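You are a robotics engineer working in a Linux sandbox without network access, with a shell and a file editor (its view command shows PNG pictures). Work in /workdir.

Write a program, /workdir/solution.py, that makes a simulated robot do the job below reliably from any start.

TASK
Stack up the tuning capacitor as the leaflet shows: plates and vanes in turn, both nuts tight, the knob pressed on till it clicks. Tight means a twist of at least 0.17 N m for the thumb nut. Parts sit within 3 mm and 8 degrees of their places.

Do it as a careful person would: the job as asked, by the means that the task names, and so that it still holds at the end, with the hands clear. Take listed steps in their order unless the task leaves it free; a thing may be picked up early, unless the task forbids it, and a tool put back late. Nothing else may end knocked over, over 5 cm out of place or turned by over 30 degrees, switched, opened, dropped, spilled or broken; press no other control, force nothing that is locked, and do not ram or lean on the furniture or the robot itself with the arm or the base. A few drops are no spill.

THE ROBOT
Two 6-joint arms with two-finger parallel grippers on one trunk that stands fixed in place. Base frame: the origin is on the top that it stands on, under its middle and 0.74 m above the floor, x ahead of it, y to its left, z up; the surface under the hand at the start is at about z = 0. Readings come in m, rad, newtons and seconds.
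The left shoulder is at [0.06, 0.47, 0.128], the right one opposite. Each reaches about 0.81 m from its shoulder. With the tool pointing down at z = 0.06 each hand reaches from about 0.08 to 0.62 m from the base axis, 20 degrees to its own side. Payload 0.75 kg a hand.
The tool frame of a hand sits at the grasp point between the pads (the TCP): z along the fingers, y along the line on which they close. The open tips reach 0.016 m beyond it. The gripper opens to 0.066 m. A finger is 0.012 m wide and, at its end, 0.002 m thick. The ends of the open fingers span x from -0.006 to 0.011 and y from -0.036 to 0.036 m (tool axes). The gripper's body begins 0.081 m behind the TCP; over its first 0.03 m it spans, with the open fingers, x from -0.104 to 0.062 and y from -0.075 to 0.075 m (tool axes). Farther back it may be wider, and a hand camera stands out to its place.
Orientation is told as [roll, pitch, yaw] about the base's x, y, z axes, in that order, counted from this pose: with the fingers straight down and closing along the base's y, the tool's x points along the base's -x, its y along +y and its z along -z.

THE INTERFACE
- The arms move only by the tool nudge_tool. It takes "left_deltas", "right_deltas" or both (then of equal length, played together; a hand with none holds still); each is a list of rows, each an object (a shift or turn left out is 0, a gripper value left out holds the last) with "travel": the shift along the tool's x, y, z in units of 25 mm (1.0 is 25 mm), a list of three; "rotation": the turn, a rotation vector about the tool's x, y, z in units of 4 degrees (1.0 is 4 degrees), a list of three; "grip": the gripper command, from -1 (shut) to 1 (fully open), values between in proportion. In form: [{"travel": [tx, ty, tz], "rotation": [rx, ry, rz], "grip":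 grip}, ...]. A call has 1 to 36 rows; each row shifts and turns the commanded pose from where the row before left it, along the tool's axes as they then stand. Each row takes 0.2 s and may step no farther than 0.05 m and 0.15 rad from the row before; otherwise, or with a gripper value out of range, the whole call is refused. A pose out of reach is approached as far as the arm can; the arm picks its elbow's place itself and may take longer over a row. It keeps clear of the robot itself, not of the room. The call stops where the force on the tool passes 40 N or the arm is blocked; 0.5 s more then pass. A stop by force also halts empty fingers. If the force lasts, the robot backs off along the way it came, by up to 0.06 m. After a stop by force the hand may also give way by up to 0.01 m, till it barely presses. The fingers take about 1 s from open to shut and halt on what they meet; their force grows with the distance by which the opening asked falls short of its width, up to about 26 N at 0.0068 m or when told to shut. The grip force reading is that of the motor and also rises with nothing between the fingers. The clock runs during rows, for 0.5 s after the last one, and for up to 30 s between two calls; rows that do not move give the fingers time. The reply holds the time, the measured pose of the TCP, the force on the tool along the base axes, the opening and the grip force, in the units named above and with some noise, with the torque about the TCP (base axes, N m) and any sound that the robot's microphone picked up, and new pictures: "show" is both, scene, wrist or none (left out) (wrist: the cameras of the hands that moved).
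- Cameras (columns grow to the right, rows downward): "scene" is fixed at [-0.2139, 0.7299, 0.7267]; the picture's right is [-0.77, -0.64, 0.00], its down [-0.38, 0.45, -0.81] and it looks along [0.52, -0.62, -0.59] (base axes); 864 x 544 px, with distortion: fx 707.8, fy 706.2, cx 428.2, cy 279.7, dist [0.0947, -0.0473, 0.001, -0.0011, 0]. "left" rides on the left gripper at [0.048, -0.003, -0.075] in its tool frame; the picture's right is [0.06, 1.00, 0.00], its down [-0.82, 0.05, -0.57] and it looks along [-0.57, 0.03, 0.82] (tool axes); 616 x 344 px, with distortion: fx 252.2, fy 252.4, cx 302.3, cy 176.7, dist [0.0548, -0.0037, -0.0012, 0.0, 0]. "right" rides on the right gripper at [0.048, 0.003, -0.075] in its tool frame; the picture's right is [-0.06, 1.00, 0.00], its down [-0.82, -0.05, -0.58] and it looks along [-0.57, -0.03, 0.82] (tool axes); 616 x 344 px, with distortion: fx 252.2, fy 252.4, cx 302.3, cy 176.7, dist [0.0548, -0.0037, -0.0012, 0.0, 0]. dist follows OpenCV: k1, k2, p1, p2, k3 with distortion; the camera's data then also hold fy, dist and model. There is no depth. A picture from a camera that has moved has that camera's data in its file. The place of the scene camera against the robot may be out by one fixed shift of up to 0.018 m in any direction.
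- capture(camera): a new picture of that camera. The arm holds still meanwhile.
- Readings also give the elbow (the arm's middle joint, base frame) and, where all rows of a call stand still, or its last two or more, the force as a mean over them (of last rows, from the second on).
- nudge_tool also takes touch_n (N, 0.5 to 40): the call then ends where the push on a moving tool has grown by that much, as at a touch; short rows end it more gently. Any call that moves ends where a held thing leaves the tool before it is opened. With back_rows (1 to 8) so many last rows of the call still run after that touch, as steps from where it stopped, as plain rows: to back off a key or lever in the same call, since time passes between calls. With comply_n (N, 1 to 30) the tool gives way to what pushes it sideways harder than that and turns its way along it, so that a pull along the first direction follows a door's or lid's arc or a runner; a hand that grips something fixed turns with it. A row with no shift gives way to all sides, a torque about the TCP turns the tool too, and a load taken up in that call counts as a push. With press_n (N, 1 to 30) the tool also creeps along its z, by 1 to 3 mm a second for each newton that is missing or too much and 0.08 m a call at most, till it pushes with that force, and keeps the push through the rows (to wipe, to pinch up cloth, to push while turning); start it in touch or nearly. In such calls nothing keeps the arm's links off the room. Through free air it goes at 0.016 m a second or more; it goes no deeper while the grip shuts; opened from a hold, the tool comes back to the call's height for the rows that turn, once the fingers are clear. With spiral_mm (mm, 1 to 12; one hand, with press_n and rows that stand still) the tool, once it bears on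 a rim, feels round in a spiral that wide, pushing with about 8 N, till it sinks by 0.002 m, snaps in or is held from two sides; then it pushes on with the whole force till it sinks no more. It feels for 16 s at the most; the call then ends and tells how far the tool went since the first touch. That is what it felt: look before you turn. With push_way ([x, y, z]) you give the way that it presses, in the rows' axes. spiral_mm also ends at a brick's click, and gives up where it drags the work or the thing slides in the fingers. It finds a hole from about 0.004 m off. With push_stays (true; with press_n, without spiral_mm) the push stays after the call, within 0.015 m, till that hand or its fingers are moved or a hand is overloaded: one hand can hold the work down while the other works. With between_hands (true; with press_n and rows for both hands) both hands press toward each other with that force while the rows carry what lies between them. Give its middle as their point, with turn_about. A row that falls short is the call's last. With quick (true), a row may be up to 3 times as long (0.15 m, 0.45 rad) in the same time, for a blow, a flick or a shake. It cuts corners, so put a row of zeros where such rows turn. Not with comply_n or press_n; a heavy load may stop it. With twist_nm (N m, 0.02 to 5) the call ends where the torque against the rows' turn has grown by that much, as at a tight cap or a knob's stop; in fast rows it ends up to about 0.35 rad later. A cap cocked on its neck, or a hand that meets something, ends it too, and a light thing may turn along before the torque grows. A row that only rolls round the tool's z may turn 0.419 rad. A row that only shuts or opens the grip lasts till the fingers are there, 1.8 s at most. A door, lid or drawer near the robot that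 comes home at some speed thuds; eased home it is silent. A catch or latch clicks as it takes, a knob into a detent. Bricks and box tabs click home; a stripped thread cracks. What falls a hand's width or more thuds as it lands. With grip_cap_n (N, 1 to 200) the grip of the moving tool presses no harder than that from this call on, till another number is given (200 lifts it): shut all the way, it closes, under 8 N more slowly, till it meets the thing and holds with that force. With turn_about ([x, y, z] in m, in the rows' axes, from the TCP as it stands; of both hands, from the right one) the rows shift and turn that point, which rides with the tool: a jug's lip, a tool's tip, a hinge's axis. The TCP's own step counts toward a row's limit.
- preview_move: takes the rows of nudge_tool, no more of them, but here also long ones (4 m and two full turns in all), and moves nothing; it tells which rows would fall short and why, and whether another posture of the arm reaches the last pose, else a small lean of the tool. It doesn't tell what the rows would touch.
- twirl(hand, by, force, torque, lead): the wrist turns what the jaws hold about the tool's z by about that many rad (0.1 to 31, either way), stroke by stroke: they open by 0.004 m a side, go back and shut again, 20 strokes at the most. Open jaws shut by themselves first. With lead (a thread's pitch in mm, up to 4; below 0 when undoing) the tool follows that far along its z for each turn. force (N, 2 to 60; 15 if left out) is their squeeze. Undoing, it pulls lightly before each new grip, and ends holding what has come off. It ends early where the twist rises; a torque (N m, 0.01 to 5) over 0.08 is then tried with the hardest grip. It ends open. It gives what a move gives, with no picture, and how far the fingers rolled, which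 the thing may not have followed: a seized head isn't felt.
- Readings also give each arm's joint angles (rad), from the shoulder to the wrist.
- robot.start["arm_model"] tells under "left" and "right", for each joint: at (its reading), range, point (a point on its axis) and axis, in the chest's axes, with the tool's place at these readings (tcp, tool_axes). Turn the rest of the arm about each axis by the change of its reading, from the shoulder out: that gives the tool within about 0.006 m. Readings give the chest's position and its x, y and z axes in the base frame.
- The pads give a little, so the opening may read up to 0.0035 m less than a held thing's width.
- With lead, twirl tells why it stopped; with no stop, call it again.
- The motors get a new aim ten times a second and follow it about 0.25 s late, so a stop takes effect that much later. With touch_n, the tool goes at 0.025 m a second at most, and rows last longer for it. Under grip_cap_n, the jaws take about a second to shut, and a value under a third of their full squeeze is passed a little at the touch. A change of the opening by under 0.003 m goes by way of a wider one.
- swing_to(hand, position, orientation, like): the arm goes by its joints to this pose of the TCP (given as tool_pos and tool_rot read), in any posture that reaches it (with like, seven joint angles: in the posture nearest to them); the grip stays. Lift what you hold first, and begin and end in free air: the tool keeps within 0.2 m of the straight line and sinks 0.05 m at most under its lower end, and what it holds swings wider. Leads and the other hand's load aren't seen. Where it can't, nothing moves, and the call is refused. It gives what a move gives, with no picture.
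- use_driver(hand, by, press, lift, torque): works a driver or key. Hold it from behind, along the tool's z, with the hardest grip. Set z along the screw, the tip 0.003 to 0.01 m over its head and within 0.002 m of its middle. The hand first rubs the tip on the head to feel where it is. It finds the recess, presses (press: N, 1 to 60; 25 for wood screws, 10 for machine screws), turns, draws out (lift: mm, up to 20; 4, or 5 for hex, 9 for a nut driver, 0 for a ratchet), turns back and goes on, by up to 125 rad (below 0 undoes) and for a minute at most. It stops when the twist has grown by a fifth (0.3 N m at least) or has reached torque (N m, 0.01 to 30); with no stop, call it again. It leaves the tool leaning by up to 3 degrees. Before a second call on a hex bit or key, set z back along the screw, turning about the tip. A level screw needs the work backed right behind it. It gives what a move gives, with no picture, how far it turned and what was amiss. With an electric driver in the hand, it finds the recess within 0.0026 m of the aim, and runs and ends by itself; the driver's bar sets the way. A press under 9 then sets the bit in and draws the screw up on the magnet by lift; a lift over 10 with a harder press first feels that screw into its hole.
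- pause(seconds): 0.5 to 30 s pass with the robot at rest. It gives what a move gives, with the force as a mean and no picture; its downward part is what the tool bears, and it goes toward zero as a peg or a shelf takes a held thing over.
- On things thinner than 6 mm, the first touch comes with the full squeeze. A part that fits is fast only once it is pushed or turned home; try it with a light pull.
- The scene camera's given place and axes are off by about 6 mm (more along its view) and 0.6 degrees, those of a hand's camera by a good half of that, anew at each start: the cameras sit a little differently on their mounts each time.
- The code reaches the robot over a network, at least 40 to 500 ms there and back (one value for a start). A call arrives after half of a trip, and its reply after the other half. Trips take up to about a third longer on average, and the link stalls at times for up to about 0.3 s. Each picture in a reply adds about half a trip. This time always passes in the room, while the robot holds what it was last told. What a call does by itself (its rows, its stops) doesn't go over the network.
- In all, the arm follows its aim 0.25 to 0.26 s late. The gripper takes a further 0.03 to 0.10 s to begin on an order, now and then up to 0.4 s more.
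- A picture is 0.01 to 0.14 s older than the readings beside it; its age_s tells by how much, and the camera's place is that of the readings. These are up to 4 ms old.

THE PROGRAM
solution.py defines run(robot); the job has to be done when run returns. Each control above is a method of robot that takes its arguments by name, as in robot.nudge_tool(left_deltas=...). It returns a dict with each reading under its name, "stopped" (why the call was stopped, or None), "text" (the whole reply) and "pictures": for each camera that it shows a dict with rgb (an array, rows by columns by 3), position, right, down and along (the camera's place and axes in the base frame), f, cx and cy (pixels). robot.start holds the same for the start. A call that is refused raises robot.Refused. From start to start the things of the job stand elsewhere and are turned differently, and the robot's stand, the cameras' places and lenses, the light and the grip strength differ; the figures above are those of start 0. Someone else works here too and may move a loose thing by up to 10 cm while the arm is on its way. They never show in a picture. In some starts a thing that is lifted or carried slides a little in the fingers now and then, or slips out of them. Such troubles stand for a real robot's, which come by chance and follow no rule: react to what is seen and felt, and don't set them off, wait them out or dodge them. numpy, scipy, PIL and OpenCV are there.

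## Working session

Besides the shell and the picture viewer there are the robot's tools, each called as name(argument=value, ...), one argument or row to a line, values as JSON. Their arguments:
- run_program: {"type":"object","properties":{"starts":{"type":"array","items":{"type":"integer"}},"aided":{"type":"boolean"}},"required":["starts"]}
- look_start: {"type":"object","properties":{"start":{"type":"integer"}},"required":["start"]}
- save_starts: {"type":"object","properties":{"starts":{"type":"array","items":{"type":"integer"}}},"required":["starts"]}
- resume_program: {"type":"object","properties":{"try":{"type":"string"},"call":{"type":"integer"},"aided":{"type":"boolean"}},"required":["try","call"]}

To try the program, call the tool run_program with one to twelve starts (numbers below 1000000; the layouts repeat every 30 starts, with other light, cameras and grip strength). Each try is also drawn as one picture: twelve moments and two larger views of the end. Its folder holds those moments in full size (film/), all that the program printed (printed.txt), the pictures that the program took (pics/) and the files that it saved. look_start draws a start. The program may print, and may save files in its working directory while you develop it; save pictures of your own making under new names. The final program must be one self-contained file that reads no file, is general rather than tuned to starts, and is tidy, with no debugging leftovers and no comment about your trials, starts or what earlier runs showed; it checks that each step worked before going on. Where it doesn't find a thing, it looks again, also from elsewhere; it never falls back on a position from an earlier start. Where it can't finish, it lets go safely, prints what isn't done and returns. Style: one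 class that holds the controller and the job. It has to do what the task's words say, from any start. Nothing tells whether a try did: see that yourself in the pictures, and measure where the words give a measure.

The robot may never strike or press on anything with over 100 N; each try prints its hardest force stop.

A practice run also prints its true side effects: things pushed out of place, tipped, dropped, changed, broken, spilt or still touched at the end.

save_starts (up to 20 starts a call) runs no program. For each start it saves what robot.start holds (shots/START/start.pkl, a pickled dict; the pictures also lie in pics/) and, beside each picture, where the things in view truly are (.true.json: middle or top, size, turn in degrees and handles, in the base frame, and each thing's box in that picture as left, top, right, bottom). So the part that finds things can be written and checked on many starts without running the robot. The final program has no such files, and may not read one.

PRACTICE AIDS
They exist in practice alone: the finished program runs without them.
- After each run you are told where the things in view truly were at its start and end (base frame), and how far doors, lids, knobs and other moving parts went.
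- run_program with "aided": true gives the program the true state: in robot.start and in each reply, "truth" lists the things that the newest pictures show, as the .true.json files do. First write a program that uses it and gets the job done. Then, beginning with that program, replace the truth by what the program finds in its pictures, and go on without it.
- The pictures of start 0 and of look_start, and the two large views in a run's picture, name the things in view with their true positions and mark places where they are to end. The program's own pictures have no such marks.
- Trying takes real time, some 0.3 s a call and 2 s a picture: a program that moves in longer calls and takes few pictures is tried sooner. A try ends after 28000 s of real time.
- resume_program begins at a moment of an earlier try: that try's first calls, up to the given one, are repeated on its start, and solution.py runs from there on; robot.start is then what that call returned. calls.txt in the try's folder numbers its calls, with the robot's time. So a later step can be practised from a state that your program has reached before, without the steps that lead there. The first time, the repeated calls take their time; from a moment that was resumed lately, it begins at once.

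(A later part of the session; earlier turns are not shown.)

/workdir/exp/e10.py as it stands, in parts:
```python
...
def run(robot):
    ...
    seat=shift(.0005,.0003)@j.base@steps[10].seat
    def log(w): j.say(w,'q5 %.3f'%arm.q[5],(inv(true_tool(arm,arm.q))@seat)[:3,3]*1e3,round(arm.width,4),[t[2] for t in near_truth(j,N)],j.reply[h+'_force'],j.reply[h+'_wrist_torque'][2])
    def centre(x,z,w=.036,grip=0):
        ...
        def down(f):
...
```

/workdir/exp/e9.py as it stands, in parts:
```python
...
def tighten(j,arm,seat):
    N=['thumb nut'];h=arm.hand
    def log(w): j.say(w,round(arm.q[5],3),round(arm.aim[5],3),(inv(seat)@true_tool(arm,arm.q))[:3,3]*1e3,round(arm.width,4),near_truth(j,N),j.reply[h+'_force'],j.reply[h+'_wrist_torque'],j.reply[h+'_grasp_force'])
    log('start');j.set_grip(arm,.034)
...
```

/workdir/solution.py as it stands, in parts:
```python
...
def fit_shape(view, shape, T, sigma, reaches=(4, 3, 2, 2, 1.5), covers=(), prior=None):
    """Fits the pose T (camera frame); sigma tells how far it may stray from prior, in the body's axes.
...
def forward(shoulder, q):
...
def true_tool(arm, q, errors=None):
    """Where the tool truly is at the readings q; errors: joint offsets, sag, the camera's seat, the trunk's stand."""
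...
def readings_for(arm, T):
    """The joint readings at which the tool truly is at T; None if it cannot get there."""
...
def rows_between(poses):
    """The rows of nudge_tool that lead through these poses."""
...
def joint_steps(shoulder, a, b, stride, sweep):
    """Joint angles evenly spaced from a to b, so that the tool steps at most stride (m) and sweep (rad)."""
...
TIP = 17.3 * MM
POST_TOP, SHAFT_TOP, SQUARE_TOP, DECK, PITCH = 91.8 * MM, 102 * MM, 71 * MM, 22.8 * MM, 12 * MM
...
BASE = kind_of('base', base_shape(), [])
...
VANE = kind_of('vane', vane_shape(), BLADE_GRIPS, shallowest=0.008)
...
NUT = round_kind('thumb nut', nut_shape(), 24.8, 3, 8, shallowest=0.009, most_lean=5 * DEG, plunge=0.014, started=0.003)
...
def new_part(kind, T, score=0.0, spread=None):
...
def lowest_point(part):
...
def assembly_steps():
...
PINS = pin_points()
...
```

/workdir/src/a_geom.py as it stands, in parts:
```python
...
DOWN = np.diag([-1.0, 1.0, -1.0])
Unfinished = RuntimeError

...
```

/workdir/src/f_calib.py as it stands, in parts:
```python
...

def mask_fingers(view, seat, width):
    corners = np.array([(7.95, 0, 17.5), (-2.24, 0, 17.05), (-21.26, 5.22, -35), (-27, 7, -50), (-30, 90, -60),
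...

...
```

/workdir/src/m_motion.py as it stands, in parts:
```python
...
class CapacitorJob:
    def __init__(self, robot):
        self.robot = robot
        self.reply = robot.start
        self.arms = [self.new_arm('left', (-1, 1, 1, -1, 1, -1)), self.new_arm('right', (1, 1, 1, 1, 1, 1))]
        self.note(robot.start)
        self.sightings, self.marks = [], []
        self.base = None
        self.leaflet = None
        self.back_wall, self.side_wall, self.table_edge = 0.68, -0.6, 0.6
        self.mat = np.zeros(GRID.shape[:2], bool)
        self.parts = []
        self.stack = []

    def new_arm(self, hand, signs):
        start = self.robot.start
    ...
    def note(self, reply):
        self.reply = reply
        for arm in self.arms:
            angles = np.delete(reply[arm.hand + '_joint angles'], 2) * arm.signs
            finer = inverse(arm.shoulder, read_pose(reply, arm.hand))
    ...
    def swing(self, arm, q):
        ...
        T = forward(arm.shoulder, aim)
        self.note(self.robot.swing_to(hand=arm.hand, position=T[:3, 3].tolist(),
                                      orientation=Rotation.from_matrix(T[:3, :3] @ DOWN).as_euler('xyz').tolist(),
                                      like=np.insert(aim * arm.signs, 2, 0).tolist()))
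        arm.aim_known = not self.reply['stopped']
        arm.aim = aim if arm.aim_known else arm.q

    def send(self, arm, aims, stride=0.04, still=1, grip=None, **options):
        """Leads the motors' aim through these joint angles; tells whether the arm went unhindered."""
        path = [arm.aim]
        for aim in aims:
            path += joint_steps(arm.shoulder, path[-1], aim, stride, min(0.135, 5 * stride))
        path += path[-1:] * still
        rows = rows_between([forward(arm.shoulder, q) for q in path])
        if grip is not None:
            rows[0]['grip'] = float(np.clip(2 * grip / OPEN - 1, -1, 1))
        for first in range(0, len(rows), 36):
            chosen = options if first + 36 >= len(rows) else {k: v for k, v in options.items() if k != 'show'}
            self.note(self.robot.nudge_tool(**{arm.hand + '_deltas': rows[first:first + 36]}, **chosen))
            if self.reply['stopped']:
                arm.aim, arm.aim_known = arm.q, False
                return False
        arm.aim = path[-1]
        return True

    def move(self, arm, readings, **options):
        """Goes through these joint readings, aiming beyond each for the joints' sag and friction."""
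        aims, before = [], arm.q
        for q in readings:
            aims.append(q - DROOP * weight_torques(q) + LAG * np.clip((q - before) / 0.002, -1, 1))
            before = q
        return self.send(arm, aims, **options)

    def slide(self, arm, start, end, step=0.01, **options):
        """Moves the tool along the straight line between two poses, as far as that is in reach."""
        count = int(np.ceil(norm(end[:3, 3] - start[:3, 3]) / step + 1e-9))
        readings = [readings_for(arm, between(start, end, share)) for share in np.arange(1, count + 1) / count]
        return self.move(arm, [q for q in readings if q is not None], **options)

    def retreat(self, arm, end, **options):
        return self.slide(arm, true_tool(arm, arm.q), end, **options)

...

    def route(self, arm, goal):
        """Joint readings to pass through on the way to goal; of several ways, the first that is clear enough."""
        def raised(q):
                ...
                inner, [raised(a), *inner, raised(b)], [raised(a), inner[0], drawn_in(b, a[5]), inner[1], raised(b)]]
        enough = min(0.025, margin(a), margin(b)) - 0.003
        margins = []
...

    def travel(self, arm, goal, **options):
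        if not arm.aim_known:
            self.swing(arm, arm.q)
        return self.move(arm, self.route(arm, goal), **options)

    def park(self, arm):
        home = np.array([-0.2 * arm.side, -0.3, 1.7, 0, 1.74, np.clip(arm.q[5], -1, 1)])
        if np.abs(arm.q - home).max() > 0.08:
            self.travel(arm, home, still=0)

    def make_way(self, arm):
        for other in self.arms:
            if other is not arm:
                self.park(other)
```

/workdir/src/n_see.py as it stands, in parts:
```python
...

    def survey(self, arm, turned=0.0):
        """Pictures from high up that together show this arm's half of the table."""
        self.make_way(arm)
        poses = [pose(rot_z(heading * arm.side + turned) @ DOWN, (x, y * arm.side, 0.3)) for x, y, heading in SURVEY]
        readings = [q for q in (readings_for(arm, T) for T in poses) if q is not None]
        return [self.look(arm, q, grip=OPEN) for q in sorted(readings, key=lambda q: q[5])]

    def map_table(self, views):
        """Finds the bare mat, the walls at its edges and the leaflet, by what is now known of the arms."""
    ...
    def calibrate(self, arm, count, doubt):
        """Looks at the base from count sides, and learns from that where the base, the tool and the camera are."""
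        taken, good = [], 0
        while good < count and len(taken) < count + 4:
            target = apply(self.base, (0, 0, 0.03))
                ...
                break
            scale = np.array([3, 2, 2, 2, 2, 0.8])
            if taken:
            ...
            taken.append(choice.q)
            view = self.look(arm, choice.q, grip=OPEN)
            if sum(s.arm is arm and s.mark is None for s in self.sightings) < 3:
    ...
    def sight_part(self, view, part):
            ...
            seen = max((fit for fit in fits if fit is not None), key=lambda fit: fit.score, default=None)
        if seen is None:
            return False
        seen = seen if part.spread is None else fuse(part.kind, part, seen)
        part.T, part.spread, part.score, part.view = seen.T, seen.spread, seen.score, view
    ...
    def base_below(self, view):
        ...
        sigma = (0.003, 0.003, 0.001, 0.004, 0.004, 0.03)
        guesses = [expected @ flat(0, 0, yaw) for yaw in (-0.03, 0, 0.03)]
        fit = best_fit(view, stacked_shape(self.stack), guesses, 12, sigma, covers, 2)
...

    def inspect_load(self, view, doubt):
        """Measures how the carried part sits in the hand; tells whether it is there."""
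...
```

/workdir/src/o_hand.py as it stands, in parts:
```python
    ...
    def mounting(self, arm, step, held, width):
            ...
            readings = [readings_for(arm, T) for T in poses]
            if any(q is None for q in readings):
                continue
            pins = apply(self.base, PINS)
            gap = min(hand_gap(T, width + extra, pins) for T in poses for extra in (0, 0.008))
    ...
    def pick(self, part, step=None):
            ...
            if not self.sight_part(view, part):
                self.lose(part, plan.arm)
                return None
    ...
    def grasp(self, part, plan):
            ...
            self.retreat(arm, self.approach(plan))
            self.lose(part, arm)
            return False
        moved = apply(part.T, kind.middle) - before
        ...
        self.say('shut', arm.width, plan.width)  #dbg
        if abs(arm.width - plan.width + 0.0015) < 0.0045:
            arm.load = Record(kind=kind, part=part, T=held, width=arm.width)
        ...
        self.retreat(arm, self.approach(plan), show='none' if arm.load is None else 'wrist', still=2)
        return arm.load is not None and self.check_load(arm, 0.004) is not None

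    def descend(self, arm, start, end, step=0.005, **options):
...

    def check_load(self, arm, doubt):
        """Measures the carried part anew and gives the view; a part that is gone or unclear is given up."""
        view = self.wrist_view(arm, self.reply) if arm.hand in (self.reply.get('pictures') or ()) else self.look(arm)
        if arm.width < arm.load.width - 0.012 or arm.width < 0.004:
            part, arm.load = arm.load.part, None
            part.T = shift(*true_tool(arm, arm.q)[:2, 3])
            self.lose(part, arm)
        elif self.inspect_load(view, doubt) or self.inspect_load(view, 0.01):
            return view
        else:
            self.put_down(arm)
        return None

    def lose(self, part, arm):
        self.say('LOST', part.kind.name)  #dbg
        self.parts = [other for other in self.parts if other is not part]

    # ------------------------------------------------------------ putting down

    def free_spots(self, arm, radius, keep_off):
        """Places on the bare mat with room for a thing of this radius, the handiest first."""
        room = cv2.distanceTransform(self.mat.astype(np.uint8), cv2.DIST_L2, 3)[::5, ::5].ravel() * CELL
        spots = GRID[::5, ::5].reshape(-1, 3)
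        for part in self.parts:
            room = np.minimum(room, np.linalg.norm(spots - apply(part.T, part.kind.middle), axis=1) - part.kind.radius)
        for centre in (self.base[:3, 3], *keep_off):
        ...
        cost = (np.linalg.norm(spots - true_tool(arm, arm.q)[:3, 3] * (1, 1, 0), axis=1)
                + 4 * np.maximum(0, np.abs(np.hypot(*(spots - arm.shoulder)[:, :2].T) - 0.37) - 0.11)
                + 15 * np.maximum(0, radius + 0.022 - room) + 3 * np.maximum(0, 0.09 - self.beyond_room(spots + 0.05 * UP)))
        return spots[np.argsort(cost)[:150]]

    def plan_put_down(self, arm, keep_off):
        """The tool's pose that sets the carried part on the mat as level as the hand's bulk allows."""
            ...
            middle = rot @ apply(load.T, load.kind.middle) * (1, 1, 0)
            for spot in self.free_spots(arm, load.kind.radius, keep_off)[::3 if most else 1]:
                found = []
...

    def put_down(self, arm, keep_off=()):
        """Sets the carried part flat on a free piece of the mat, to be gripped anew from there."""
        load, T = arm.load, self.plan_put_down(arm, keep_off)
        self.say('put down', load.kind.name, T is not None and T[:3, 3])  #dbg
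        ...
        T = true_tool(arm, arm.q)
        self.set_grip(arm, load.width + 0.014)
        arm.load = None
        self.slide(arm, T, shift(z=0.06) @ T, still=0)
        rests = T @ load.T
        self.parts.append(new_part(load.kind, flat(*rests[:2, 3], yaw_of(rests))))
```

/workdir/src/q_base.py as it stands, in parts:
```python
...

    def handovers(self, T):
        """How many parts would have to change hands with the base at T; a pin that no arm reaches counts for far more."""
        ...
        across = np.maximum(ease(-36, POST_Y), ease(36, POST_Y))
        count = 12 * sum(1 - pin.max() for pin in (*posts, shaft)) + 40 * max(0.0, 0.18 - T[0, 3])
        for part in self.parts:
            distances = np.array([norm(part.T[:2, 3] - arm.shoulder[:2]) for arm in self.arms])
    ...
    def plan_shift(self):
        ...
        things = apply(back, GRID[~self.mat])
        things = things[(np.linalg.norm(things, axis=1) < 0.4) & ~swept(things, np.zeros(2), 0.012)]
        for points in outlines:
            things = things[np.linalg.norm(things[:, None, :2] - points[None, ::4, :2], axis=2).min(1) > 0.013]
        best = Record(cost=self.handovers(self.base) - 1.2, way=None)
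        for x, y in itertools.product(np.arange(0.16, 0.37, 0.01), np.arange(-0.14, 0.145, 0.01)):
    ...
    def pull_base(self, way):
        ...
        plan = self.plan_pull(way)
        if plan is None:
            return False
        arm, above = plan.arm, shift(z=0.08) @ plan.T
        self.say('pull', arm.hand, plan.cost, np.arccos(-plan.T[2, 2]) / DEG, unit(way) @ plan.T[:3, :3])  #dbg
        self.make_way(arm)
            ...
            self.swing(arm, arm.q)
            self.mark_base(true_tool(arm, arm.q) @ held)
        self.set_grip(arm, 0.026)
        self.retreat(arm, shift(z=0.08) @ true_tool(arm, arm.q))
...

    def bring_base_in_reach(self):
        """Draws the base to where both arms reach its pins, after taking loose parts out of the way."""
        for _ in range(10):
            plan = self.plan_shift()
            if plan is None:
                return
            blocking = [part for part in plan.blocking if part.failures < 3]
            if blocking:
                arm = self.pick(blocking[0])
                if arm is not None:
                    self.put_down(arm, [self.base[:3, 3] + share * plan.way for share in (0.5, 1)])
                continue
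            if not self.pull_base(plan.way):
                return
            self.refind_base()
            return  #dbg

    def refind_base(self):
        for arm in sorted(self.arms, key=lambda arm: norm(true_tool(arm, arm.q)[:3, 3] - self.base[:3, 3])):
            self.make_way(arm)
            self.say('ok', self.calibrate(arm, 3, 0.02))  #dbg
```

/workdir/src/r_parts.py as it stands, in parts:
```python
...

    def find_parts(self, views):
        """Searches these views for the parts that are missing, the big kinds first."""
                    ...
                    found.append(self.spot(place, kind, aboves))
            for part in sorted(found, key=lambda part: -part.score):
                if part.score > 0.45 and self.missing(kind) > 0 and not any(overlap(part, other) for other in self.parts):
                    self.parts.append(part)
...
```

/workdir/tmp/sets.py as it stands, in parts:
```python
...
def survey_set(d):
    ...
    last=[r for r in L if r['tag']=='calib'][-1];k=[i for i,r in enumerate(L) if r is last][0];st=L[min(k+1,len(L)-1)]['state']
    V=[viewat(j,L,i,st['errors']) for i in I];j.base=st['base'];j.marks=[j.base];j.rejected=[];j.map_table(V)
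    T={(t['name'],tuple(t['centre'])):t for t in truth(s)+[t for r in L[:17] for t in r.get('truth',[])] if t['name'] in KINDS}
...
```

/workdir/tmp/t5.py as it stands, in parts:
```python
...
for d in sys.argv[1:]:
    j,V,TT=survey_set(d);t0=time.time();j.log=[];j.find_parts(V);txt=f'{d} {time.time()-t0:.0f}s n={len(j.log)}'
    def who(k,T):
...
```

```bash
cd /workdir
python3 - <<'E'
def sub(p,a,b,n=1):
    s=open(p).read();assert s.count(a)>=1,(p,a);open(p,'w').write(s.replace(a,b) if n==0 else s.replace(a,b,n))
def cut(p,a,b,new):
    s=open(p).read();i=s.index(a);k=s.index(b,i) if b else len(s);open(p,'w').write(s[:i]+new+s[k:])
sub('src/a_geom.py','Unfinished = RuntimeError','Unfinished, Dropped = RuntimeError, InterruptedError')
p='src/m_motion.py'
cut(p,'        self.robot = robot','    def new_arm','''        self.robot = robot
        self.arms = [self.new_arm('left', (-1, 1, 1, -1, 1, -1)), self.new_arm('right', (1, 1, 1, 1, 1, 1))]
        self.reply, self.sounds = None, ''
        self.note(robot.start)
        self.sightings, self.marks = [], []
        self.base, self.base_fresh = None, False
        self.leaflet = None
        self.back_wall, self.side_wall, self.table_edge = 0.68, -0.6, 0.6
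        self.mat = np.zeros(GRID.shape[:2], bool)
        self.parts, self.lost, self.stack = [], [], []
        self.log = []  #dbg

''')
sub(p,'''        self.reply = reply
''','''        self.reply = reply
        self.sounds += str(reply.get('heard') or '')
''')
cut(p,'        self.note(self.robot.swing_to','    def move(','''        try:
            self.note(self.robot.swing_to(hand=arm.hand, position=T[:3, 3].tolist(),
                                          orientation=Rotation.from_matrix(T[:3, :3] @ DOWN).as_euler('xyz').tolist(),
                                          like=np.insert(aim * arm.signs, 2, 0).tolist()))
        except self.robot.Refused:
            self.say('SWING REFUSED')  #dbg
            return
        arm.aim_known = not self.reply['stopped']
        arm.aim = aim if arm.aim_known else arm.q

    def play(self, arm, rows, aim, grip, **options):
        """Runs rows that bring the motors' aim to these joint angles; tells whether the arm went unhindered."""
        if grip is not None:
            rows[0] = {**rows[0], 'grip': float(np.clip(2 * grip / OPEN - 1, -1, 1))}
        for first in range(0, len(rows), 36):
            chosen = options if first + 36 >= len(rows) else {k: v for k, v in options.items() if k != 'show'}
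            self.note(self.robot.nudge_tool(**{arm.hand + '_deltas': rows[first:first + 36]}, **chosen))
            if self.reply['stopped']:
                arm.aim, arm.aim_known = arm.q, False
                if arm.load is not None and 'left the tool' in self.reply['stopped']:
                    self.give_up_load(arm)
                return False
        arm.aim, arm.aim_known = (arm.q, False) if 'press_n' in options else (aim, arm.aim_known)
        return True

    def send(self, arm, aims, stride=0.04, still=1, grip=None, **options):
        """Leads the motors' aim through these joint angles."""
        path = [arm.aim]
        for aim in aims:
            path += joint_steps(arm.shoulder, path[-1], aim, stride, min(0.135, 5 * stride))
        path += path[-1:] * still
        return self.play(arm, rows_between([forward(arm.shoulder, q) for q in path]), path[-1], grip, **options)

    def roll(self, arm, to, grip=None, step=0.4, **options):
        """Sets the grip, if given, and then rolls the hand about its fingers to this angle of the last joint."""
        count = int(abs(to - arm.aim[5]) / step) + 1
        rows = [{}] * (grip is not None) + [{'rotation': [0, 0, float(to - arm.aim[5]) / count / (4 * DEG)]}] * count
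        return self.play(arm, rows, np.r_[arm.aim[:5], to], grip, **options)

''')
sub(p,'''    def route(self, arm, goal):
        """Joint readings to pass through on the way to goal; of several ways, the first that is clear enough."""''','''    def route(self, arm, goal, wary):
        """Joint readings to pass through on the way to goal: the first of several ways that is clear enough."""''')
sub(p,'''        enough = min(0.025''','''        ways = ways[5:] if wary else ways
        enough = min(0.025''')
cut(p,'    def travel(','    def park(','''    def travel(self, arm, goal, **options):
        """Goes to the readings goal; if it meets something on the way, it tries once more, drawn in and high up."""
        for wary in (False, True):
            if not arm.aim_known:
                self.swing(arm, arm.q)
            if self.move(arm, self.route(arm, goal, wary), **options):
                return True
        return False

    def rise(self, arm, height, **options):
        """Draws the hand straight up till its fingertips are at this height."""
        T = true_tool(arm, arm.q)
        if not arm.aim_known:
            self.swing(arm, arm.q)
        return self.slide(arm, T, shift(z=max(0.005, height + TIP - T[2, 3])) @ T, **options)

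''')
sub(p,'''        return self.move(arm, [q for q in readings if q is not None], **options)

    def retreat''','''        return self.move(arm, [q for q in readings if q is not None] or [arm.q], **options)

    def retreat''')

p='src/n_see.py'
cut(p,'    def survey(','    def map_table','''    def survey(self, turned=0.0, height=0.3):
        """Pictures from high up that together show the whole table."""
        views = []
        for arm in self.arms:
            self.make_way(arm)
            poses = [pose(rot_z(heading * arm.side + turned) @ DOWN, (x, y * arm.side, height)) for x, y, heading in SURVEY]
            readings = [q for q in (readings_for(arm, T) for T in poses) if q is not None and self.clearance(arm, q) > 0.02]
            views += [self.look(arm, q, grip=OPEN) for q in sorted(readings, key=lambda q: q[5])]
        return views

    def look_around(self, target, distance, count):
        """Pictures of a place from count sides, taken by the nearer arm."""
        arm = min(self.arms, key=lambda arm: norm(arm.shoulder - target))
        options, views = self.viewpoints(arm, target, distance, 18 * DEG, 0.02), []
        self.make_way(arm)
        while options and len(views) < count:
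            views.append(self.look(arm, next_viewpoint(options, [view.q for view in views]).q, grip=OPEN))
        return views

''')
cut(p,'''            scale = np.array([3, 2''','''            view = self.look(arm, choice.q''','''            taken.append(next_viewpoint(options, taken).q)
''')
sub(p,'view = self.look(arm, choice.q','view = self.look(arm, taken[-1]')
sub(p,'''        taken, good = [], 0
        while good < count and len(taken) < count + 4:''','''        self.make_way(arm)
        taken, good = [], 0
        while good < count and len(taken) < 2 + 2 * good:''')
sub('src/f_calib.py','def mask_fingers','''def next_viewpoint(options, taken):
    """Of these viewpoints, a steep one in a posture unlike the readings that were taken before."""
    def novelty(q):
        return min((norm((q - before) * (3, 2, 2, 2, 2, 0.8)) for before in taken), default=-0.2 * abs(q[5]))

    return max(options, key=lambda option: novelty(option.q) - option.lean - 1.5 * option.way[2])


def mask_fingers''')
sub(p,'''        if seen is None:
            return False
''','''        if seen is None or seen.score + colour_merit(view, part.kind, seen.T) < part.kind.least_score - 0.08:
            return False
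''')
cut(p,'''        guesses = [expected @ flat(0, 0, yaw) for yaw in (-0.03''','    def inspect_load','''        for span, turns, least in ((12, 1, 0.5), (40, 4, 0.65)):
            guesses = [expected @ flat(0, 0, yaw) for yaw in np.arange(-turns, turns + 1) * 0.035]
            fit = best_fit(view, stacked_shape(self.stack), guesses, span, sigma, covers, 2)
            self.say('below', fit and (fit.score, fit.count, twist_of(inv(expected) @ fit.T) * 1e3))  #dbg
            if fit is not None and fit.score > least and fit.count > 25:
                seen = view.T @ fit.T
                if fit.count > 50 and np.linalg.norm(apply(seen, PINS) - apply(self.base, PINS), axis=1).max() > 0.005:
                    self.base = flat(*seen[:2, 3], yaw_of(seen))
                return seen
        return None

''')
p='src/o_hand.py'
sub(p,'''            if any(q is None for q in readings):
                continue
''','''            if any(q is None for q in readings) or (kind is NUT and self.astride(arm, step, 0.012) is None):
                continue
''')
sub(p,'self.lose(part, plan.arm)','self.lose(part)');sub(p,'''            self.lose(part, arm)
            return False''','''            self.lose(part)
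            return False''')
sub(p,'''            if plan is None:
                break
''','''            if plan is None:
                self.lose(part)
                return None
''')
sub(p,'if abs(arm.width - plan.width + 0.0015) < 0.0045:','if abs(arm.width - plan.width + 0.0008) < (0.003 if kind.round else 0.005):')
sub(p,'''        return arm.load is not None and self.check_load(arm, 0.004) is not None
''','''        return arm.load is not None and self.check_load(arm, 0.004) is not None
''')
cut(p,'    def check_load','    # ------------------------------------------------------------ putting down','''    def check_load(self, arm, doubt):
        """Measures the carried part anew and gives the view; if it cannot be made out, it is put down."""
        view = self.wrist_view(arm, self.reply) if arm.hand in (self.reply.get('pictures') or ()) else self.look(arm)
        if arm.width < arm.load.width - 0.014 or arm.width < 0.008:
            self.give_up_load(arm)
        if self.inspect_load(view, doubt) or self.inspect_load(view, 0.01):
            return view
        self.rise(arm, 0.13 if beyond_base(true_tool(arm, arm.q)[None, :3, 3], self.base) < 0.05 else 0)
        self.put_down(arm)
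        return None

    def give_up_load(self, arm):
        """Takes note that the carried part has left the hand, and breaks off what was being done with it."""
        load, arm.load = arm.load, None
        self.lose(new_part(load.kind, shift(*true_tool(arm, arm.q)[:2, 3])))
        self.set_grip(arm, load.width + 0.012)
        self.rise(arm, SHAFT_TOP + 0.028)
        raise Dropped(f'the {load.kind.name} left the {arm.hand} hand')

    def lose(self, part):
        self.say('LOST', part.kind.name, part.T[:3, 3])  #dbg
        self.parts = [other for other in self.parts if other is not part]
        self.lost.append(part)

''')
sub(p,'def free_spots(self, arm, radius, keep_off):','def free_spots(self, arm, radius, keep_off, taker):')
sub(p,'''the handiest first."""''','''the handiest for arm and taker first."""''')
sub(p,'''                + 4 * np.maximum(0, np.abs(np.hypot(*(spots - arm.shoulder)[:, :2].T) - 0.37) - 0.11)
''','''                + sum(weight * np.maximum(0, np.abs(np.hypot(*(spots - one.shoulder)[:, :2].T) - 0.38) - 0.13)
                      for one, weight in ((arm, 3), (taker, 8)))
''')
sub(p,'def plan_put_down(self, arm, keep_off):','def plan_put_down(self, arm, keep_off, taker):');sub(p,'load.kind.radius, keep_off)','load.kind.radius, keep_off, taker)')
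sub(p,'def put_down(self, arm, keep_off=()):','def put_down(self, arm, keep_off=(), taker=None):');sub(p,'self.plan_put_down(arm, keep_off)','self.plan_put_down(arm, keep_off, taker or arm)')
sub(p,'''        self.set_grip(arm, load.width + 0.014)
        arm.load = None
''','''        arm.load = None
        self.set_grip(arm, load.width + 0.014)
''')
sub(p,'''        self.parts.append(new_part(load.kind, flat(*rests[:2, 3], yaw_of(rests))))
''','''        self.parts.append(new_part(load.kind, flat(*rests[:2, 3], yaw_of(rests))))
        self.parts[-1].failures = load.part.failures + 0.3
''')
E
cat > src/p_mount.py <<'E'

    # ------------------------------------------------------------ putting parts on

    def thread(self, arm, step):
        """Gets the carried part started on its pins and gives its seat as this arm sees it; else puts it down."""
        load, kind = arm.load, step.kind
        rise, angle = step.mouth - step.seat[2, 3], None

        def tool_at(height):
            return seat @ shift(z=rise + height) @ inv(load.T)

        for attempt in range(7):
            mounting = self.mounting(arm, step, load.T, load.width)
            if mounting is None:
                break
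            if attempt == 0:
                angle = mounting.angle
                seat = self.base @ step.seat @ pose(rot_z(angle))
                high = readings_for(arm, tool_at(0.03))
                self.travel(arm, readings_for(arm, tool_at(0.012)) - (0, 0.035, 0, 0, 0, 0) if high is None else high, still=0)
            self.retreat(arm, tool_at(0.011), still=2, show='wrist')
            view = self.check_load(arm, 0.002)
            if view is None:
                return None
            base = self.base_below(view)
            if base is None and not self.base_fresh:
                self.put_down(arm, [apply(self.base, corner) for corner in itertools.product((-0.08, 0.08), (-0.08, 0.08), [0])])
                self.find_base_again()
                return None
            seat = (self.base if base is None else base) @ step.seat @ pose(rot_z(angle))
            aside = shift(*(0.0009 * (attempt > 1) * rot_z(2.4 * attempt)[:, 0]))
            q = readings_for(arm, aside @ tool_at(0))
            if q is None:
                break
            dip = np.array([0, 1 / norm(tool_at(0)[:2, 3] - arm.shoulder[:2]), 0, 0, 0, 0])
            self.settle(arm, q - 0.006 * dip, apply(load.T, kind.holes), kind.aim_within / 2)
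            before = load.T
            self.say('over', self.offsets(arm, seat @ shift(z=rise)))  #dbg
            self.send(arm, [arm.aim + kind.plunge * dip], stride=0.003, still=2, show='wrist')
            if self.check_load(arm, 0.002) is None:
                return None
            holes = apply(inv(seat @ shift(z=rise)) @ true_tool(arm, arm.q) @ load.T, kind.holes)
            tipped = norm(np.cross(before[:3, 2], load.T[:3, 2]))
            self.say('plunged', self.offsets(arm, seat @ shift(z=rise)), tipped, self.reply[arm.hand + '_force'])  #dbg
            if holes[:, 2].max() < -kind.started and tipped < 0.06 + 0.06 * kind.round:
                return seat
            self.send(arm, [arm.aim - (kind.plunge + 0.018) * dip], stride=0.005, still=0)
        self.put_down(arm, taker=self.nearest_arm(step, arm))
        return None

    def nearest_arm(self, step, preferred):
        """The preferred arm if the seat of this step is well within its reach, else the nearer one."""
        def distance(arm):
            return np.linalg.norm(apply(self.base @ step.seat, step.kind.holes * 0.75)[:, :2] - arm.shoulder[:2], axis=1).min()

        return preferred if distance(preferred) < 0.55 else min(self.arms, key=distance)

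    def offsets(self, arm, T):  #dbg
        return (apply(inv(T) @ true_tool(arm, arm.q) @ arm.load.T, arm.load.kind.holes) - arm.load.kind.holes).ravel() * 1e3  #dbg

    def lower(self, arm, step, seat):
        """Lets a started part down to its seat, in stages; where it catches, it is eased up and turned a little."""
        def height():
            return apply(inv(seat) @ true_tool(arm, arm.q) @ arm.load.T, step.kind.holes)[:, 2].mean()

        def go(a, b, yaw, **options):
            return self.slide(arm, *(seat @ flat(0, 0, yaw, z) @ inv(arm.load.T) for z in (a, b)), step=0.006, **options)

        goals = [-0.002]
        if step.kind is VANE and step.seat[2, 3] < SQUARE_TOP - 0.015 and height() > SQUARE_TOP - step.seat[2, 3] - 0.005:
            goals.insert(0, SQUARE_TOP - 0.011 - step.seat[2, 3])
        for goal in goals:
            for yaw in np.array([0, 0, 0.06, -0.06, 0.12, -0.12]) * (step.kind is VANE):
                go(height(), goal, yaw)
                self.say('lowered', goal, self.offsets(arm, seat), self.reply[arm.hand + '_force'])  #dbg
                if height() < max(goal, 0) + 0.0065 or step.kind is KNOB:
                    break
                go(height(), height() + 0.006, yaw, still=2)
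                self.inspect_load(self.look(arm), 0.002)
        if step.kind is KNOB and not self.clicked():
            self.send(arm, [], still=8, press_n=11)

    def widest_opening(self, T, width):
        pins = apply(self.base, PINS)
        return width + max((0.016, 0.012, 0.009), key=lambda more: min(hand_gap(T, width + more, pins), 0.002) + more / 10)

    def release(self, arm):
        """Opens as wide as the pins allow and draws the hand up."""
        load, arm.load = arm.load, None
        if not arm.aim_known:
            self.swing(arm, arm.q)
        self.set_grip(arm, self.widest_opening(true_tool(arm, arm.q), load.width))
        self.rise(arm, SHAFT_TOP + 0.028, still=0)

    def on_pins(self, view, step):
        """The fit of a step's part on its pins, relative to its seat; None if nothing like it is there."""
        base, kind = self.base_below(view), step.kind
        seat = inv(view.T) @ (self.base if base is None else base) @ step.seat
        heights = np.arange(0, step.mouth + 0.004 - step.seat[2, 3], 0.003)
        fits = [fit_shape(view, kind.shape, seat @ shift(z=z), (0.0006, 0.0006, 0.003, 0.04, 0.04, 0.05), (3, 2, 1.5)) for z in heights]
        if kind is VANE:
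            fits += [fit_shape(view, kind.shape, seat @ flat(0, 0, yaw, z), (0.0006, 0.0006, 0.003, 0.04, 0.04, 0.1))
                     for yaw in (-0.3, -0.15, 0.15, 0.3) for z in heights[np.abs(heights + step.seat[2, 3] - SQUARE_TOP) < 0.006]]
        fit = max(fits, key=lambda fit: fit.score)
        self.say('SEAT', kind.name, fit.score, fit.count, twist_of(inv(seat) @ fit.T) * 1e3, colour_merit(view, kind, view.T @ fit.T), [round(f.score, 2) for f in fits])  #dbg
        if fit.score < 0.45 or fit.count < 20 or colour_merit(view, kind, view.T @ fit.T) < -0.55:
            return None
        T = inv(seat) @ fit.T
        home = apply(T, kind.holes)[:, 2].max() < 0.0028 and tilt_of(T) < 0.11 and (kind.round or abs(yaw_of(T)) < 0.11)
        return Record(T=T, score=fit.score, home=home)

    def check_seat(self, arm, step):
        """How a step's part sits on its pins: as the hand over it sees it, and from other sides if that is unclear."""
        seen = [self.on_pins(self.look(arm, grip=OPEN), step)]
        if seen[0] is None or seen[0].score < 0.6 or not seen[0].home:
            seen += [self.on_pins(view, step) for view in self.look_around(apply(self.base, step.seat[:3, 3]), 0.19, 2)]
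        return max((fit for fit in seen if fit is not None and fit.score > 0.53), key=lambda fit: fit.score, default=None)

    def reseat(self, arm, step, held, seen):
        """Takes hold again of a part that hangs on its pins, in the grip that it came in, and lowers it anew."""
        goal = self.base @ step.seat @ seen.T @ inv(held.T)
        above = shift(z=SHAFT_TOP + 0.028 + TIP - goal[2, 3]) @ goal
        if readings_for(arm, goal) is None or readings_for(arm, above) is None:
            return
        self.make_way(arm)
        self.travel(arm, readings_for(arm, above), grip=self.widest_opening(goal, held.width))
        self.slide(arm, above, goal, step=0.007)
        self.set_grip(arm, 0)
        arm.load = held
        if abs(arm.width - held.width) < 0.004 and self.inspect_load(self.look(arm), 0.004):
            self.lower(arm, step, self.base @ step.seat @ pose(rot_z(yaw_of(seen.T) * step.kind.round)))
        self.release(arm)

    # ------------------------------------------------------------ the nuts and the knob

    def astride(self, arm, step, height, heading=None, seat=None):
        """Readings with the hand upright over a step's seat and its tips at height; heading counts from the base's x."""
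        seat = self.base @ step.seat if seat is None else seat
        poses = [seat @ pose(rot_z(a) @ DOWN, (0, 0, height + TIP)) @ shift(x=-0.002 * (heading is not None))
                 for a in (np.arange(6) if heading is None else (heading, heading + np.pi))]
        readings = [q for q in (readings_for(arm, T) for T in poses) if q is not None]
        return min(readings, key=lambda q: abs(q[5]) - 20 * min(self.clearance(arm, q, 0.034, None, False), 0.02), default=None)

    def run_down(self, arm, step, seat, turns):
        """Spins a nut down its post in long strokes, till it has had its turns or stiffens; tells whether it is there."""
        q = self.astride(arm, step, 0.005, seat=seat)
        low, high = (max(a for a in np.arange(0, 2.76, 0.25)
                         if all(self.clearance(arm, np.r_[q[:5], side * b], 0.034, None, False) > 0.005 for b in np.arange(0.25, a + 0.1, 0.25)))
                     for side in (-1, 1))
        done = 0.0
        for stroke in range(int(3 + 7 * turns / max(low + high, 1))):
            off = (inv(seat) @ true_tool(arm, arm.q))[:3, 3] - (0, 0, 0.005 + TIP)
            if norm(off) > 0.0025 or not arm.aim_known:
                self.set_grip(arm, 0.034)
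                if not arm.aim_known:
                    self.swing(arm, arm.q)
                self.move(arm, [np.r_[q[:5], arm.q[5]]], stride=0.004)
            self.roll(arm, -low, 0.034)
            free = self.roll(arm, high, 0, twist_nm=0.16, **self.dbg_show)
            done += (arm.q[5] + low) / (2 * np.pi)
            self.say('stroke', done, off * 1e3, arm.width, self.reply[arm.hand + '_wrist_torque'], self.reply[arm.hand + '_grasp_force'], self.nut_truth(step))  #dbg
            if arm.width < 0.02:
                return False
            if done > turns or (not free and done > turns - 1.2):
                break
        return True

    def twist_tight(self, arm, step, seat):
        """Twists a seated nut on in short strokes, the fingertips bearing on the end plate; tells whether it got tight."""
        q = self.astride(arm, step, 0.004, 0.7, seat)
        for stroke in range(5):
            self.set_grip(arm, 0.031)
            self.swing(arm, arm.q)
            self.move(arm, [np.r_[q[:5], arm.q[5]] - (0, 0.008, 0, 0, 0, 0), q - (0, 0.008, 0, 0, 0, 0), q], stride=0.03)
            self.send(arm, [], still=8, press_n=6)
            free = self.roll(arm, arm.aim[5] + 1.0, 0, step=0.12, twist_nm=0.27, press_n=6, **self.dbg_show)
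            self.say('twist', free, arm.q[5] - q[5], (inv(true_tool(arm, arm.q)) @ seat)[:3, 3] * 1e3, arm.width, self.reply[arm.hand + '_wrist_torque'], self.nut_truth(step))  #dbg
            if not free and 'torque' in self.reply['stopped']:
                return True
        return False

    def tighten(self, arm, step, seat, turns=6.3):
        """Screws down the nut that the hand is at, and lets go of it; tells whether it took the full twist."""
        arm.load = None
        tight = self.run_down(arm, step, seat, turns) and self.twist_tight(arm, step, seat)
        self.set_grip(arm, 0.036)
        self.rise(arm, SHAFT_TOP + 0.028, still=0)
        return tight

    def clicked(self):
        return max(self.sounds.rfind('snap'), self.sounds.rfind('click')) > self.sounds.rfind('pop')

    def press_knob(self, arm, step):
        """Pushes the knob on with the shut fingers, harder each time, till it clicks."""
        above, onto = (self.astride(arm, step, height, 0.0) for height in (0.05, 0.03))
        if above is None or onto is None:
            return
        self.make_way(arm)
        self.travel(arm, above, grip=0.008)
        self.move(arm, [onto], stride=0.006)
        for force in (10, 18, 28):
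            self.send(arm, [], still=10, press_n=force)
            if self.clicked():
                break
        self.rise(arm, SHAFT_TOP + 0.03, still=0)
E
cat > src/s_job.py <<'E'

    # ------------------------------------------------------------ the job

    def get_bearings(self):
        """Finds the base, learns from it how both arms truly stand, and then finds the loose parts."""
        for turned in (0.0, 0.4, -0.4):
            self.robot.tag = 'survey'  #dbg
            views = self.survey(turned)
            self.robot.tag = 'calib'  #dbg
            self.map_table(views)
            if self.find_base(views) and all(self.calibrate(arm, 4, 0.025) for arm in self.arms[::-1]):
                self.map_table(views)
                self.find_parts(views, 0.5)
                self.clear_map()
                self.robot.tag = 'shift'  #dbg
                return
        raise Unfinished('the base was not found')

    def find_base_again(self):
        """Measures the base anew: near where it should be, or else wherever it turns up on the table."""
        self.mark_base(self.base)
        arms = sorted(self.arms, key=lambda arm: norm(true_tool(arm, arm.q)[:3, 3] - self.base[:3, 3]))
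        for turned in (None, 0.0, 0.4, -0.4):
            if (turned is None or self.find_base(self.survey(turned))) and all(self.calibrate(arm, 3, 0.02) for arm in arms):
                self.base_fresh = True
                return
        raise Unfinished('the base was lost from sight')

    def search(self, kind):
        """Looks for a missing part, first round about where it was last, then all over the table in several ways."""
        missing = self.missing(kind)
        last = [apply(part.T, kind.middle) * (1, 1, 0) for part in self.lost if part.kind is kind][-1:]
        rounds = [lambda: self.look_around(last[0], 0.3, 3)] * len(last)
        rounds += [lambda: self.survey(0.15), lambda: self.survey(-0.35, 0.24), lambda: self.survey(0.6, 0.24)]
        for index, pictures in enumerate(rounds):
            self.find_parts(pictures(), 0.62 - 0.06 * index)
            if self.missing(kind) < missing:
                return True
        return False

    def choose(self, step):
        """The loose part that is handiest for a step."""
        def cost(part):
            plan = self.plan_grasp(part, step, self.arms)
            return (20 if plan is None else plan.total) + 2 * part.failures - part.score

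        if not any(part.kind is step.kind for part in self.parts) and not self.search(step.kind):
            raise Unfinished(f'no {step.kind.name} was found')
        parts = [part for part in self.parts if part.kind is step.kind]
        return parts[0] if len(parts) == 1 else min(parts, key=cost)

    def finish(self, arm, step, held, tight):
        """Sees to it that a part that was let go on its pins is home; tells whether it is, or None if it is not on them."""
        for attempt in range(4):
            seen = self.check_seat(arm, step)
            if seen is None:
                return None
            if seen.home and (tight or step.kind is not NUT) and (self.clicked() or step.kind is not KNOB):
                return True
            if attempt == 3:
                break
            if step.kind is KNOB:
                self.press_knob(arm, step)
            elif step.kind is NUT:
                self.make_way(arm)
                self.travel(arm, self.astride(arm, step, 0.045) if self.astride(arm, step, 0.045) is not None else arm.q, grip=0.036)
                tight = self.tighten(arm, step, self.base @ step.seat, min(6.3, max(0.0, seen.T[2, 3] / MM + 0.5)))
            else:
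                self.reseat(arm, step, held, seen)
        return False

    def put_on(self, step):
        """Fetches a part and puts it in its place; tells whether it is home there."""
        for attempt in range(12):
            self.say('=====', len(self.stack), step.kind.name, attempt)  #dbg
            arm, held, tight = None, None, False
            try:
                arm = self.pick(self.choose(step), step)
                held = arm and arm.load
                seat = arm and self.thread(arm, step)
                if seat is None:
                    continue
                if step.kind is NUT:
                    tight = self.tighten(arm, step, seat)
                else:
                    self.lower(arm, step, seat)
                    self.release(arm)
            except Dropped:
                if arm is None or norm(self.lost[-1].T[:2, 3] - self.base[:2, 3]) > 0.1:
                    continue
            home = self.finish(arm, step, held, tight)
            if home is None:
                self.lose(new_part(step.kind, shift(*self.base[:2, 3])))
                if self.search(step.kind):
                    continue
                home = self.finish(arm, step, held, tight)
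            if home is None:
                break
            return home
        raise Unfinished(f'the {step.kind.name} could not be put on')

    def let_go(self):
        """Sets down what the hands still hold, and takes them clear."""
        for arm in self.arms:
            try:
                if arm.load is not None:
                    self.rise(arm, SHAFT_TOP + 0.028)
                    self.put_down(arm)
            except (Unfinished, Dropped, self.robot.Refused):
                arm.load = None
            self.set_grip(arm, min(OPEN, arm.width + 0.012))
            self.rise(arm, SHAFT_TOP + 0.028)
            self.park(arm)

    def run(self):
        steps, faults = assembly_steps(), []
        try:
            self.get_bearings()
            self.bring_base_in_reach()
            for step in steps:
                self.robot.tag = f'step{len(self.stack)}'  #dbg
                if not self.put_on(step):
                    faults.append(f'the {step.kind.name} (part {len(self.stack) + 1}) is on, but not surely home')
                self.stack.append(step)
                self.base_fresh = False
                self.stack_truth()  #dbg
        except (Unfinished, self.robot.Refused) as trouble:
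            faults.append(f'{trouble}; still to go on: ' + ', '.join(step.kind.name for step in steps[len(self.stack):]))
        self.let_go()
        print('Not done: ' + '; '.join(faults) if faults else 'The capacitor is stacked, both nuts are tight and the knob has clicked.')
E
python3 - <<'E'
def sub(p,a,b,n=1):
    s=open(p).read();assert s.count(a)>=1,(p,a);open(p,'w').write(s.replace(a,b) if n==0 else s.replace(a,b,n))
def cut(p,a,b,new):
    s=open(p).read();i=s.index(a);k=s.index(b,i) if b else len(s);open(p,'w').write(s[:i]+new+s[k:])
p='/workdir/src/q_base.py'
cut(p,'    def bring_base_in_reach',None,'''    def bring_base_in_reach(self):
        """Draws the base to where both arms reach its pins, after taking loose parts out of the way."""
        pulls = 0
        for _ in range(14):
            plan = self.plan_shift()
            if plan is None or pulls == 3:
                return
            blocking = [part for part in plan.blocking if part.failures < 3]
            if blocking:
                self.set_aside(blocking[0], plan.way)
            elif self.pull_base(plan.way):
                pulls += 1
                self.find_base_again()
            else:
                return

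    def set_aside(self, part, way):
        """Takes a part out of the base's way."""
        try:
            arm = self.pick(part)
            if arm is not None:
                self.put_down(arm, [self.base[:3, 3] + share * way for share in (0.5, 1)] + [np.array([0.25, 0, 0])])
        except Dropped:
            pass
        if self.missing(part.kind) > 0:
            self.search(part.kind)
''')
cut(p,'''        things = things[(np.linalg''','        best = Record(cost=self.handovers','''        things = things[np.linalg.norm(things, axis=1) < 0.4]
''')
sub(p,'''count = 12 * sum(1 - pin.max() for pin in (*posts, shaft)) + 40 * max(0.0, 0.18 - T[0, 3])''','''count = 12 * sum(1 - pin.max() for pin in (*posts, shaft))
        count += 60 * max(0.0, 0.16 - np.linalg.norm(apply(T, PINS)[:, :2], axis=1).min())''')
sub(p,'''    def handovers(''','''    def clear_map(self):
        """Counts the places as mat that only the base or loose parts cover, for those will not stay there."""
        covered = np.zeros(self.mat.shape, np.uint8)
        bodies = [apply(part.T, part.kind.points) for part in self.parts if lowest_point(part) < 0.005]
        for body in (apply(self.base, BASE.points), *bodies):
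            cells = np.rint((body - GRID[0, 0])[:, 1::-1] / CELL).astype(np.int32)
            cv2.fillConvexPoly(covered, cv2.convexHull(cells), 1)
        self.mat |= cv2.dilate(covered, np.ones((7, 7))) > 0

    def handovers(''')
sub(p,'''            self.mark_base(true_tool(arm, arm.q) @ held)
''','''            self.base = true_tool(arm, arm.q) @ held
''')
p='/workdir/src/r_parts.py'
sub(p,'def find_parts(self, views):','def find_parts(self, views, least):')
sub(p,'part.score > 0.45 and','part.score > least and')
sub(p,'''            for part in sorted(found''','''            for part in found:
                part.score -= 0.08 * sum(other.kind is kind and overlap(part, other) for other in self.lost)
            for part in sorted(found''')
sub('/workdir/tmp/t5.py','j.find_parts(V)','j.find_parts(V,.5)');sub('/workdir/tmp/sets.py','j.rejected=[]','j.lost=[]')
E
cat > exp/full.py <<'E'
def nut_truth(j,step):
    p=apply(j.base,step.seat[:3,3]);return [(t['centre'][2],t['yaw'],t['tilt']) for t in j.reply.get('truth') or [] if t['name']=='thumb nut' and norm(t['centre'][:2]-p[:2])<.02]
def stack_truth(j):
    j.say('TRUTH',sorted(near_truth(j,KINDS),key=lambda t:t[1][2])[-2:])
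CapacitorJob.nut_truth=nut_truth;CapacitorJob.stack_truth=stack_truth;CapacitorJob.dbg_show={'show':'wrist'}
def run(robot):
    import traceback
    spy=Spy(robot);j=CapacitorJob(spy);spy.job=j
    try: j.run()
    except Exception: j.say(traceback.format_exc());print(traceback.format_exc())
    finally: spy.save()
E
./b.sh full; python3 -m pyflakes solution.py 2>&1 | head; wc -l solution.py; grep -n "def look" -A6 src/n_see.py | head -8
```

```text
python3.13: No module named pyflakes
2172 solution.py
4:    def look(self, arm, q=None, **options):
5-        """Travels to q, if given, and takes a picture with the hand's camera."""
6-        if q is None or not self.travel(arm, q, show='wrist', still=2, **options):
7-            self.send(arm, [], show='wrist')
8-        return self.wrist_view(arm, self.reply)
9-
10-    def wrist_view(self, arm, reply):
--
```

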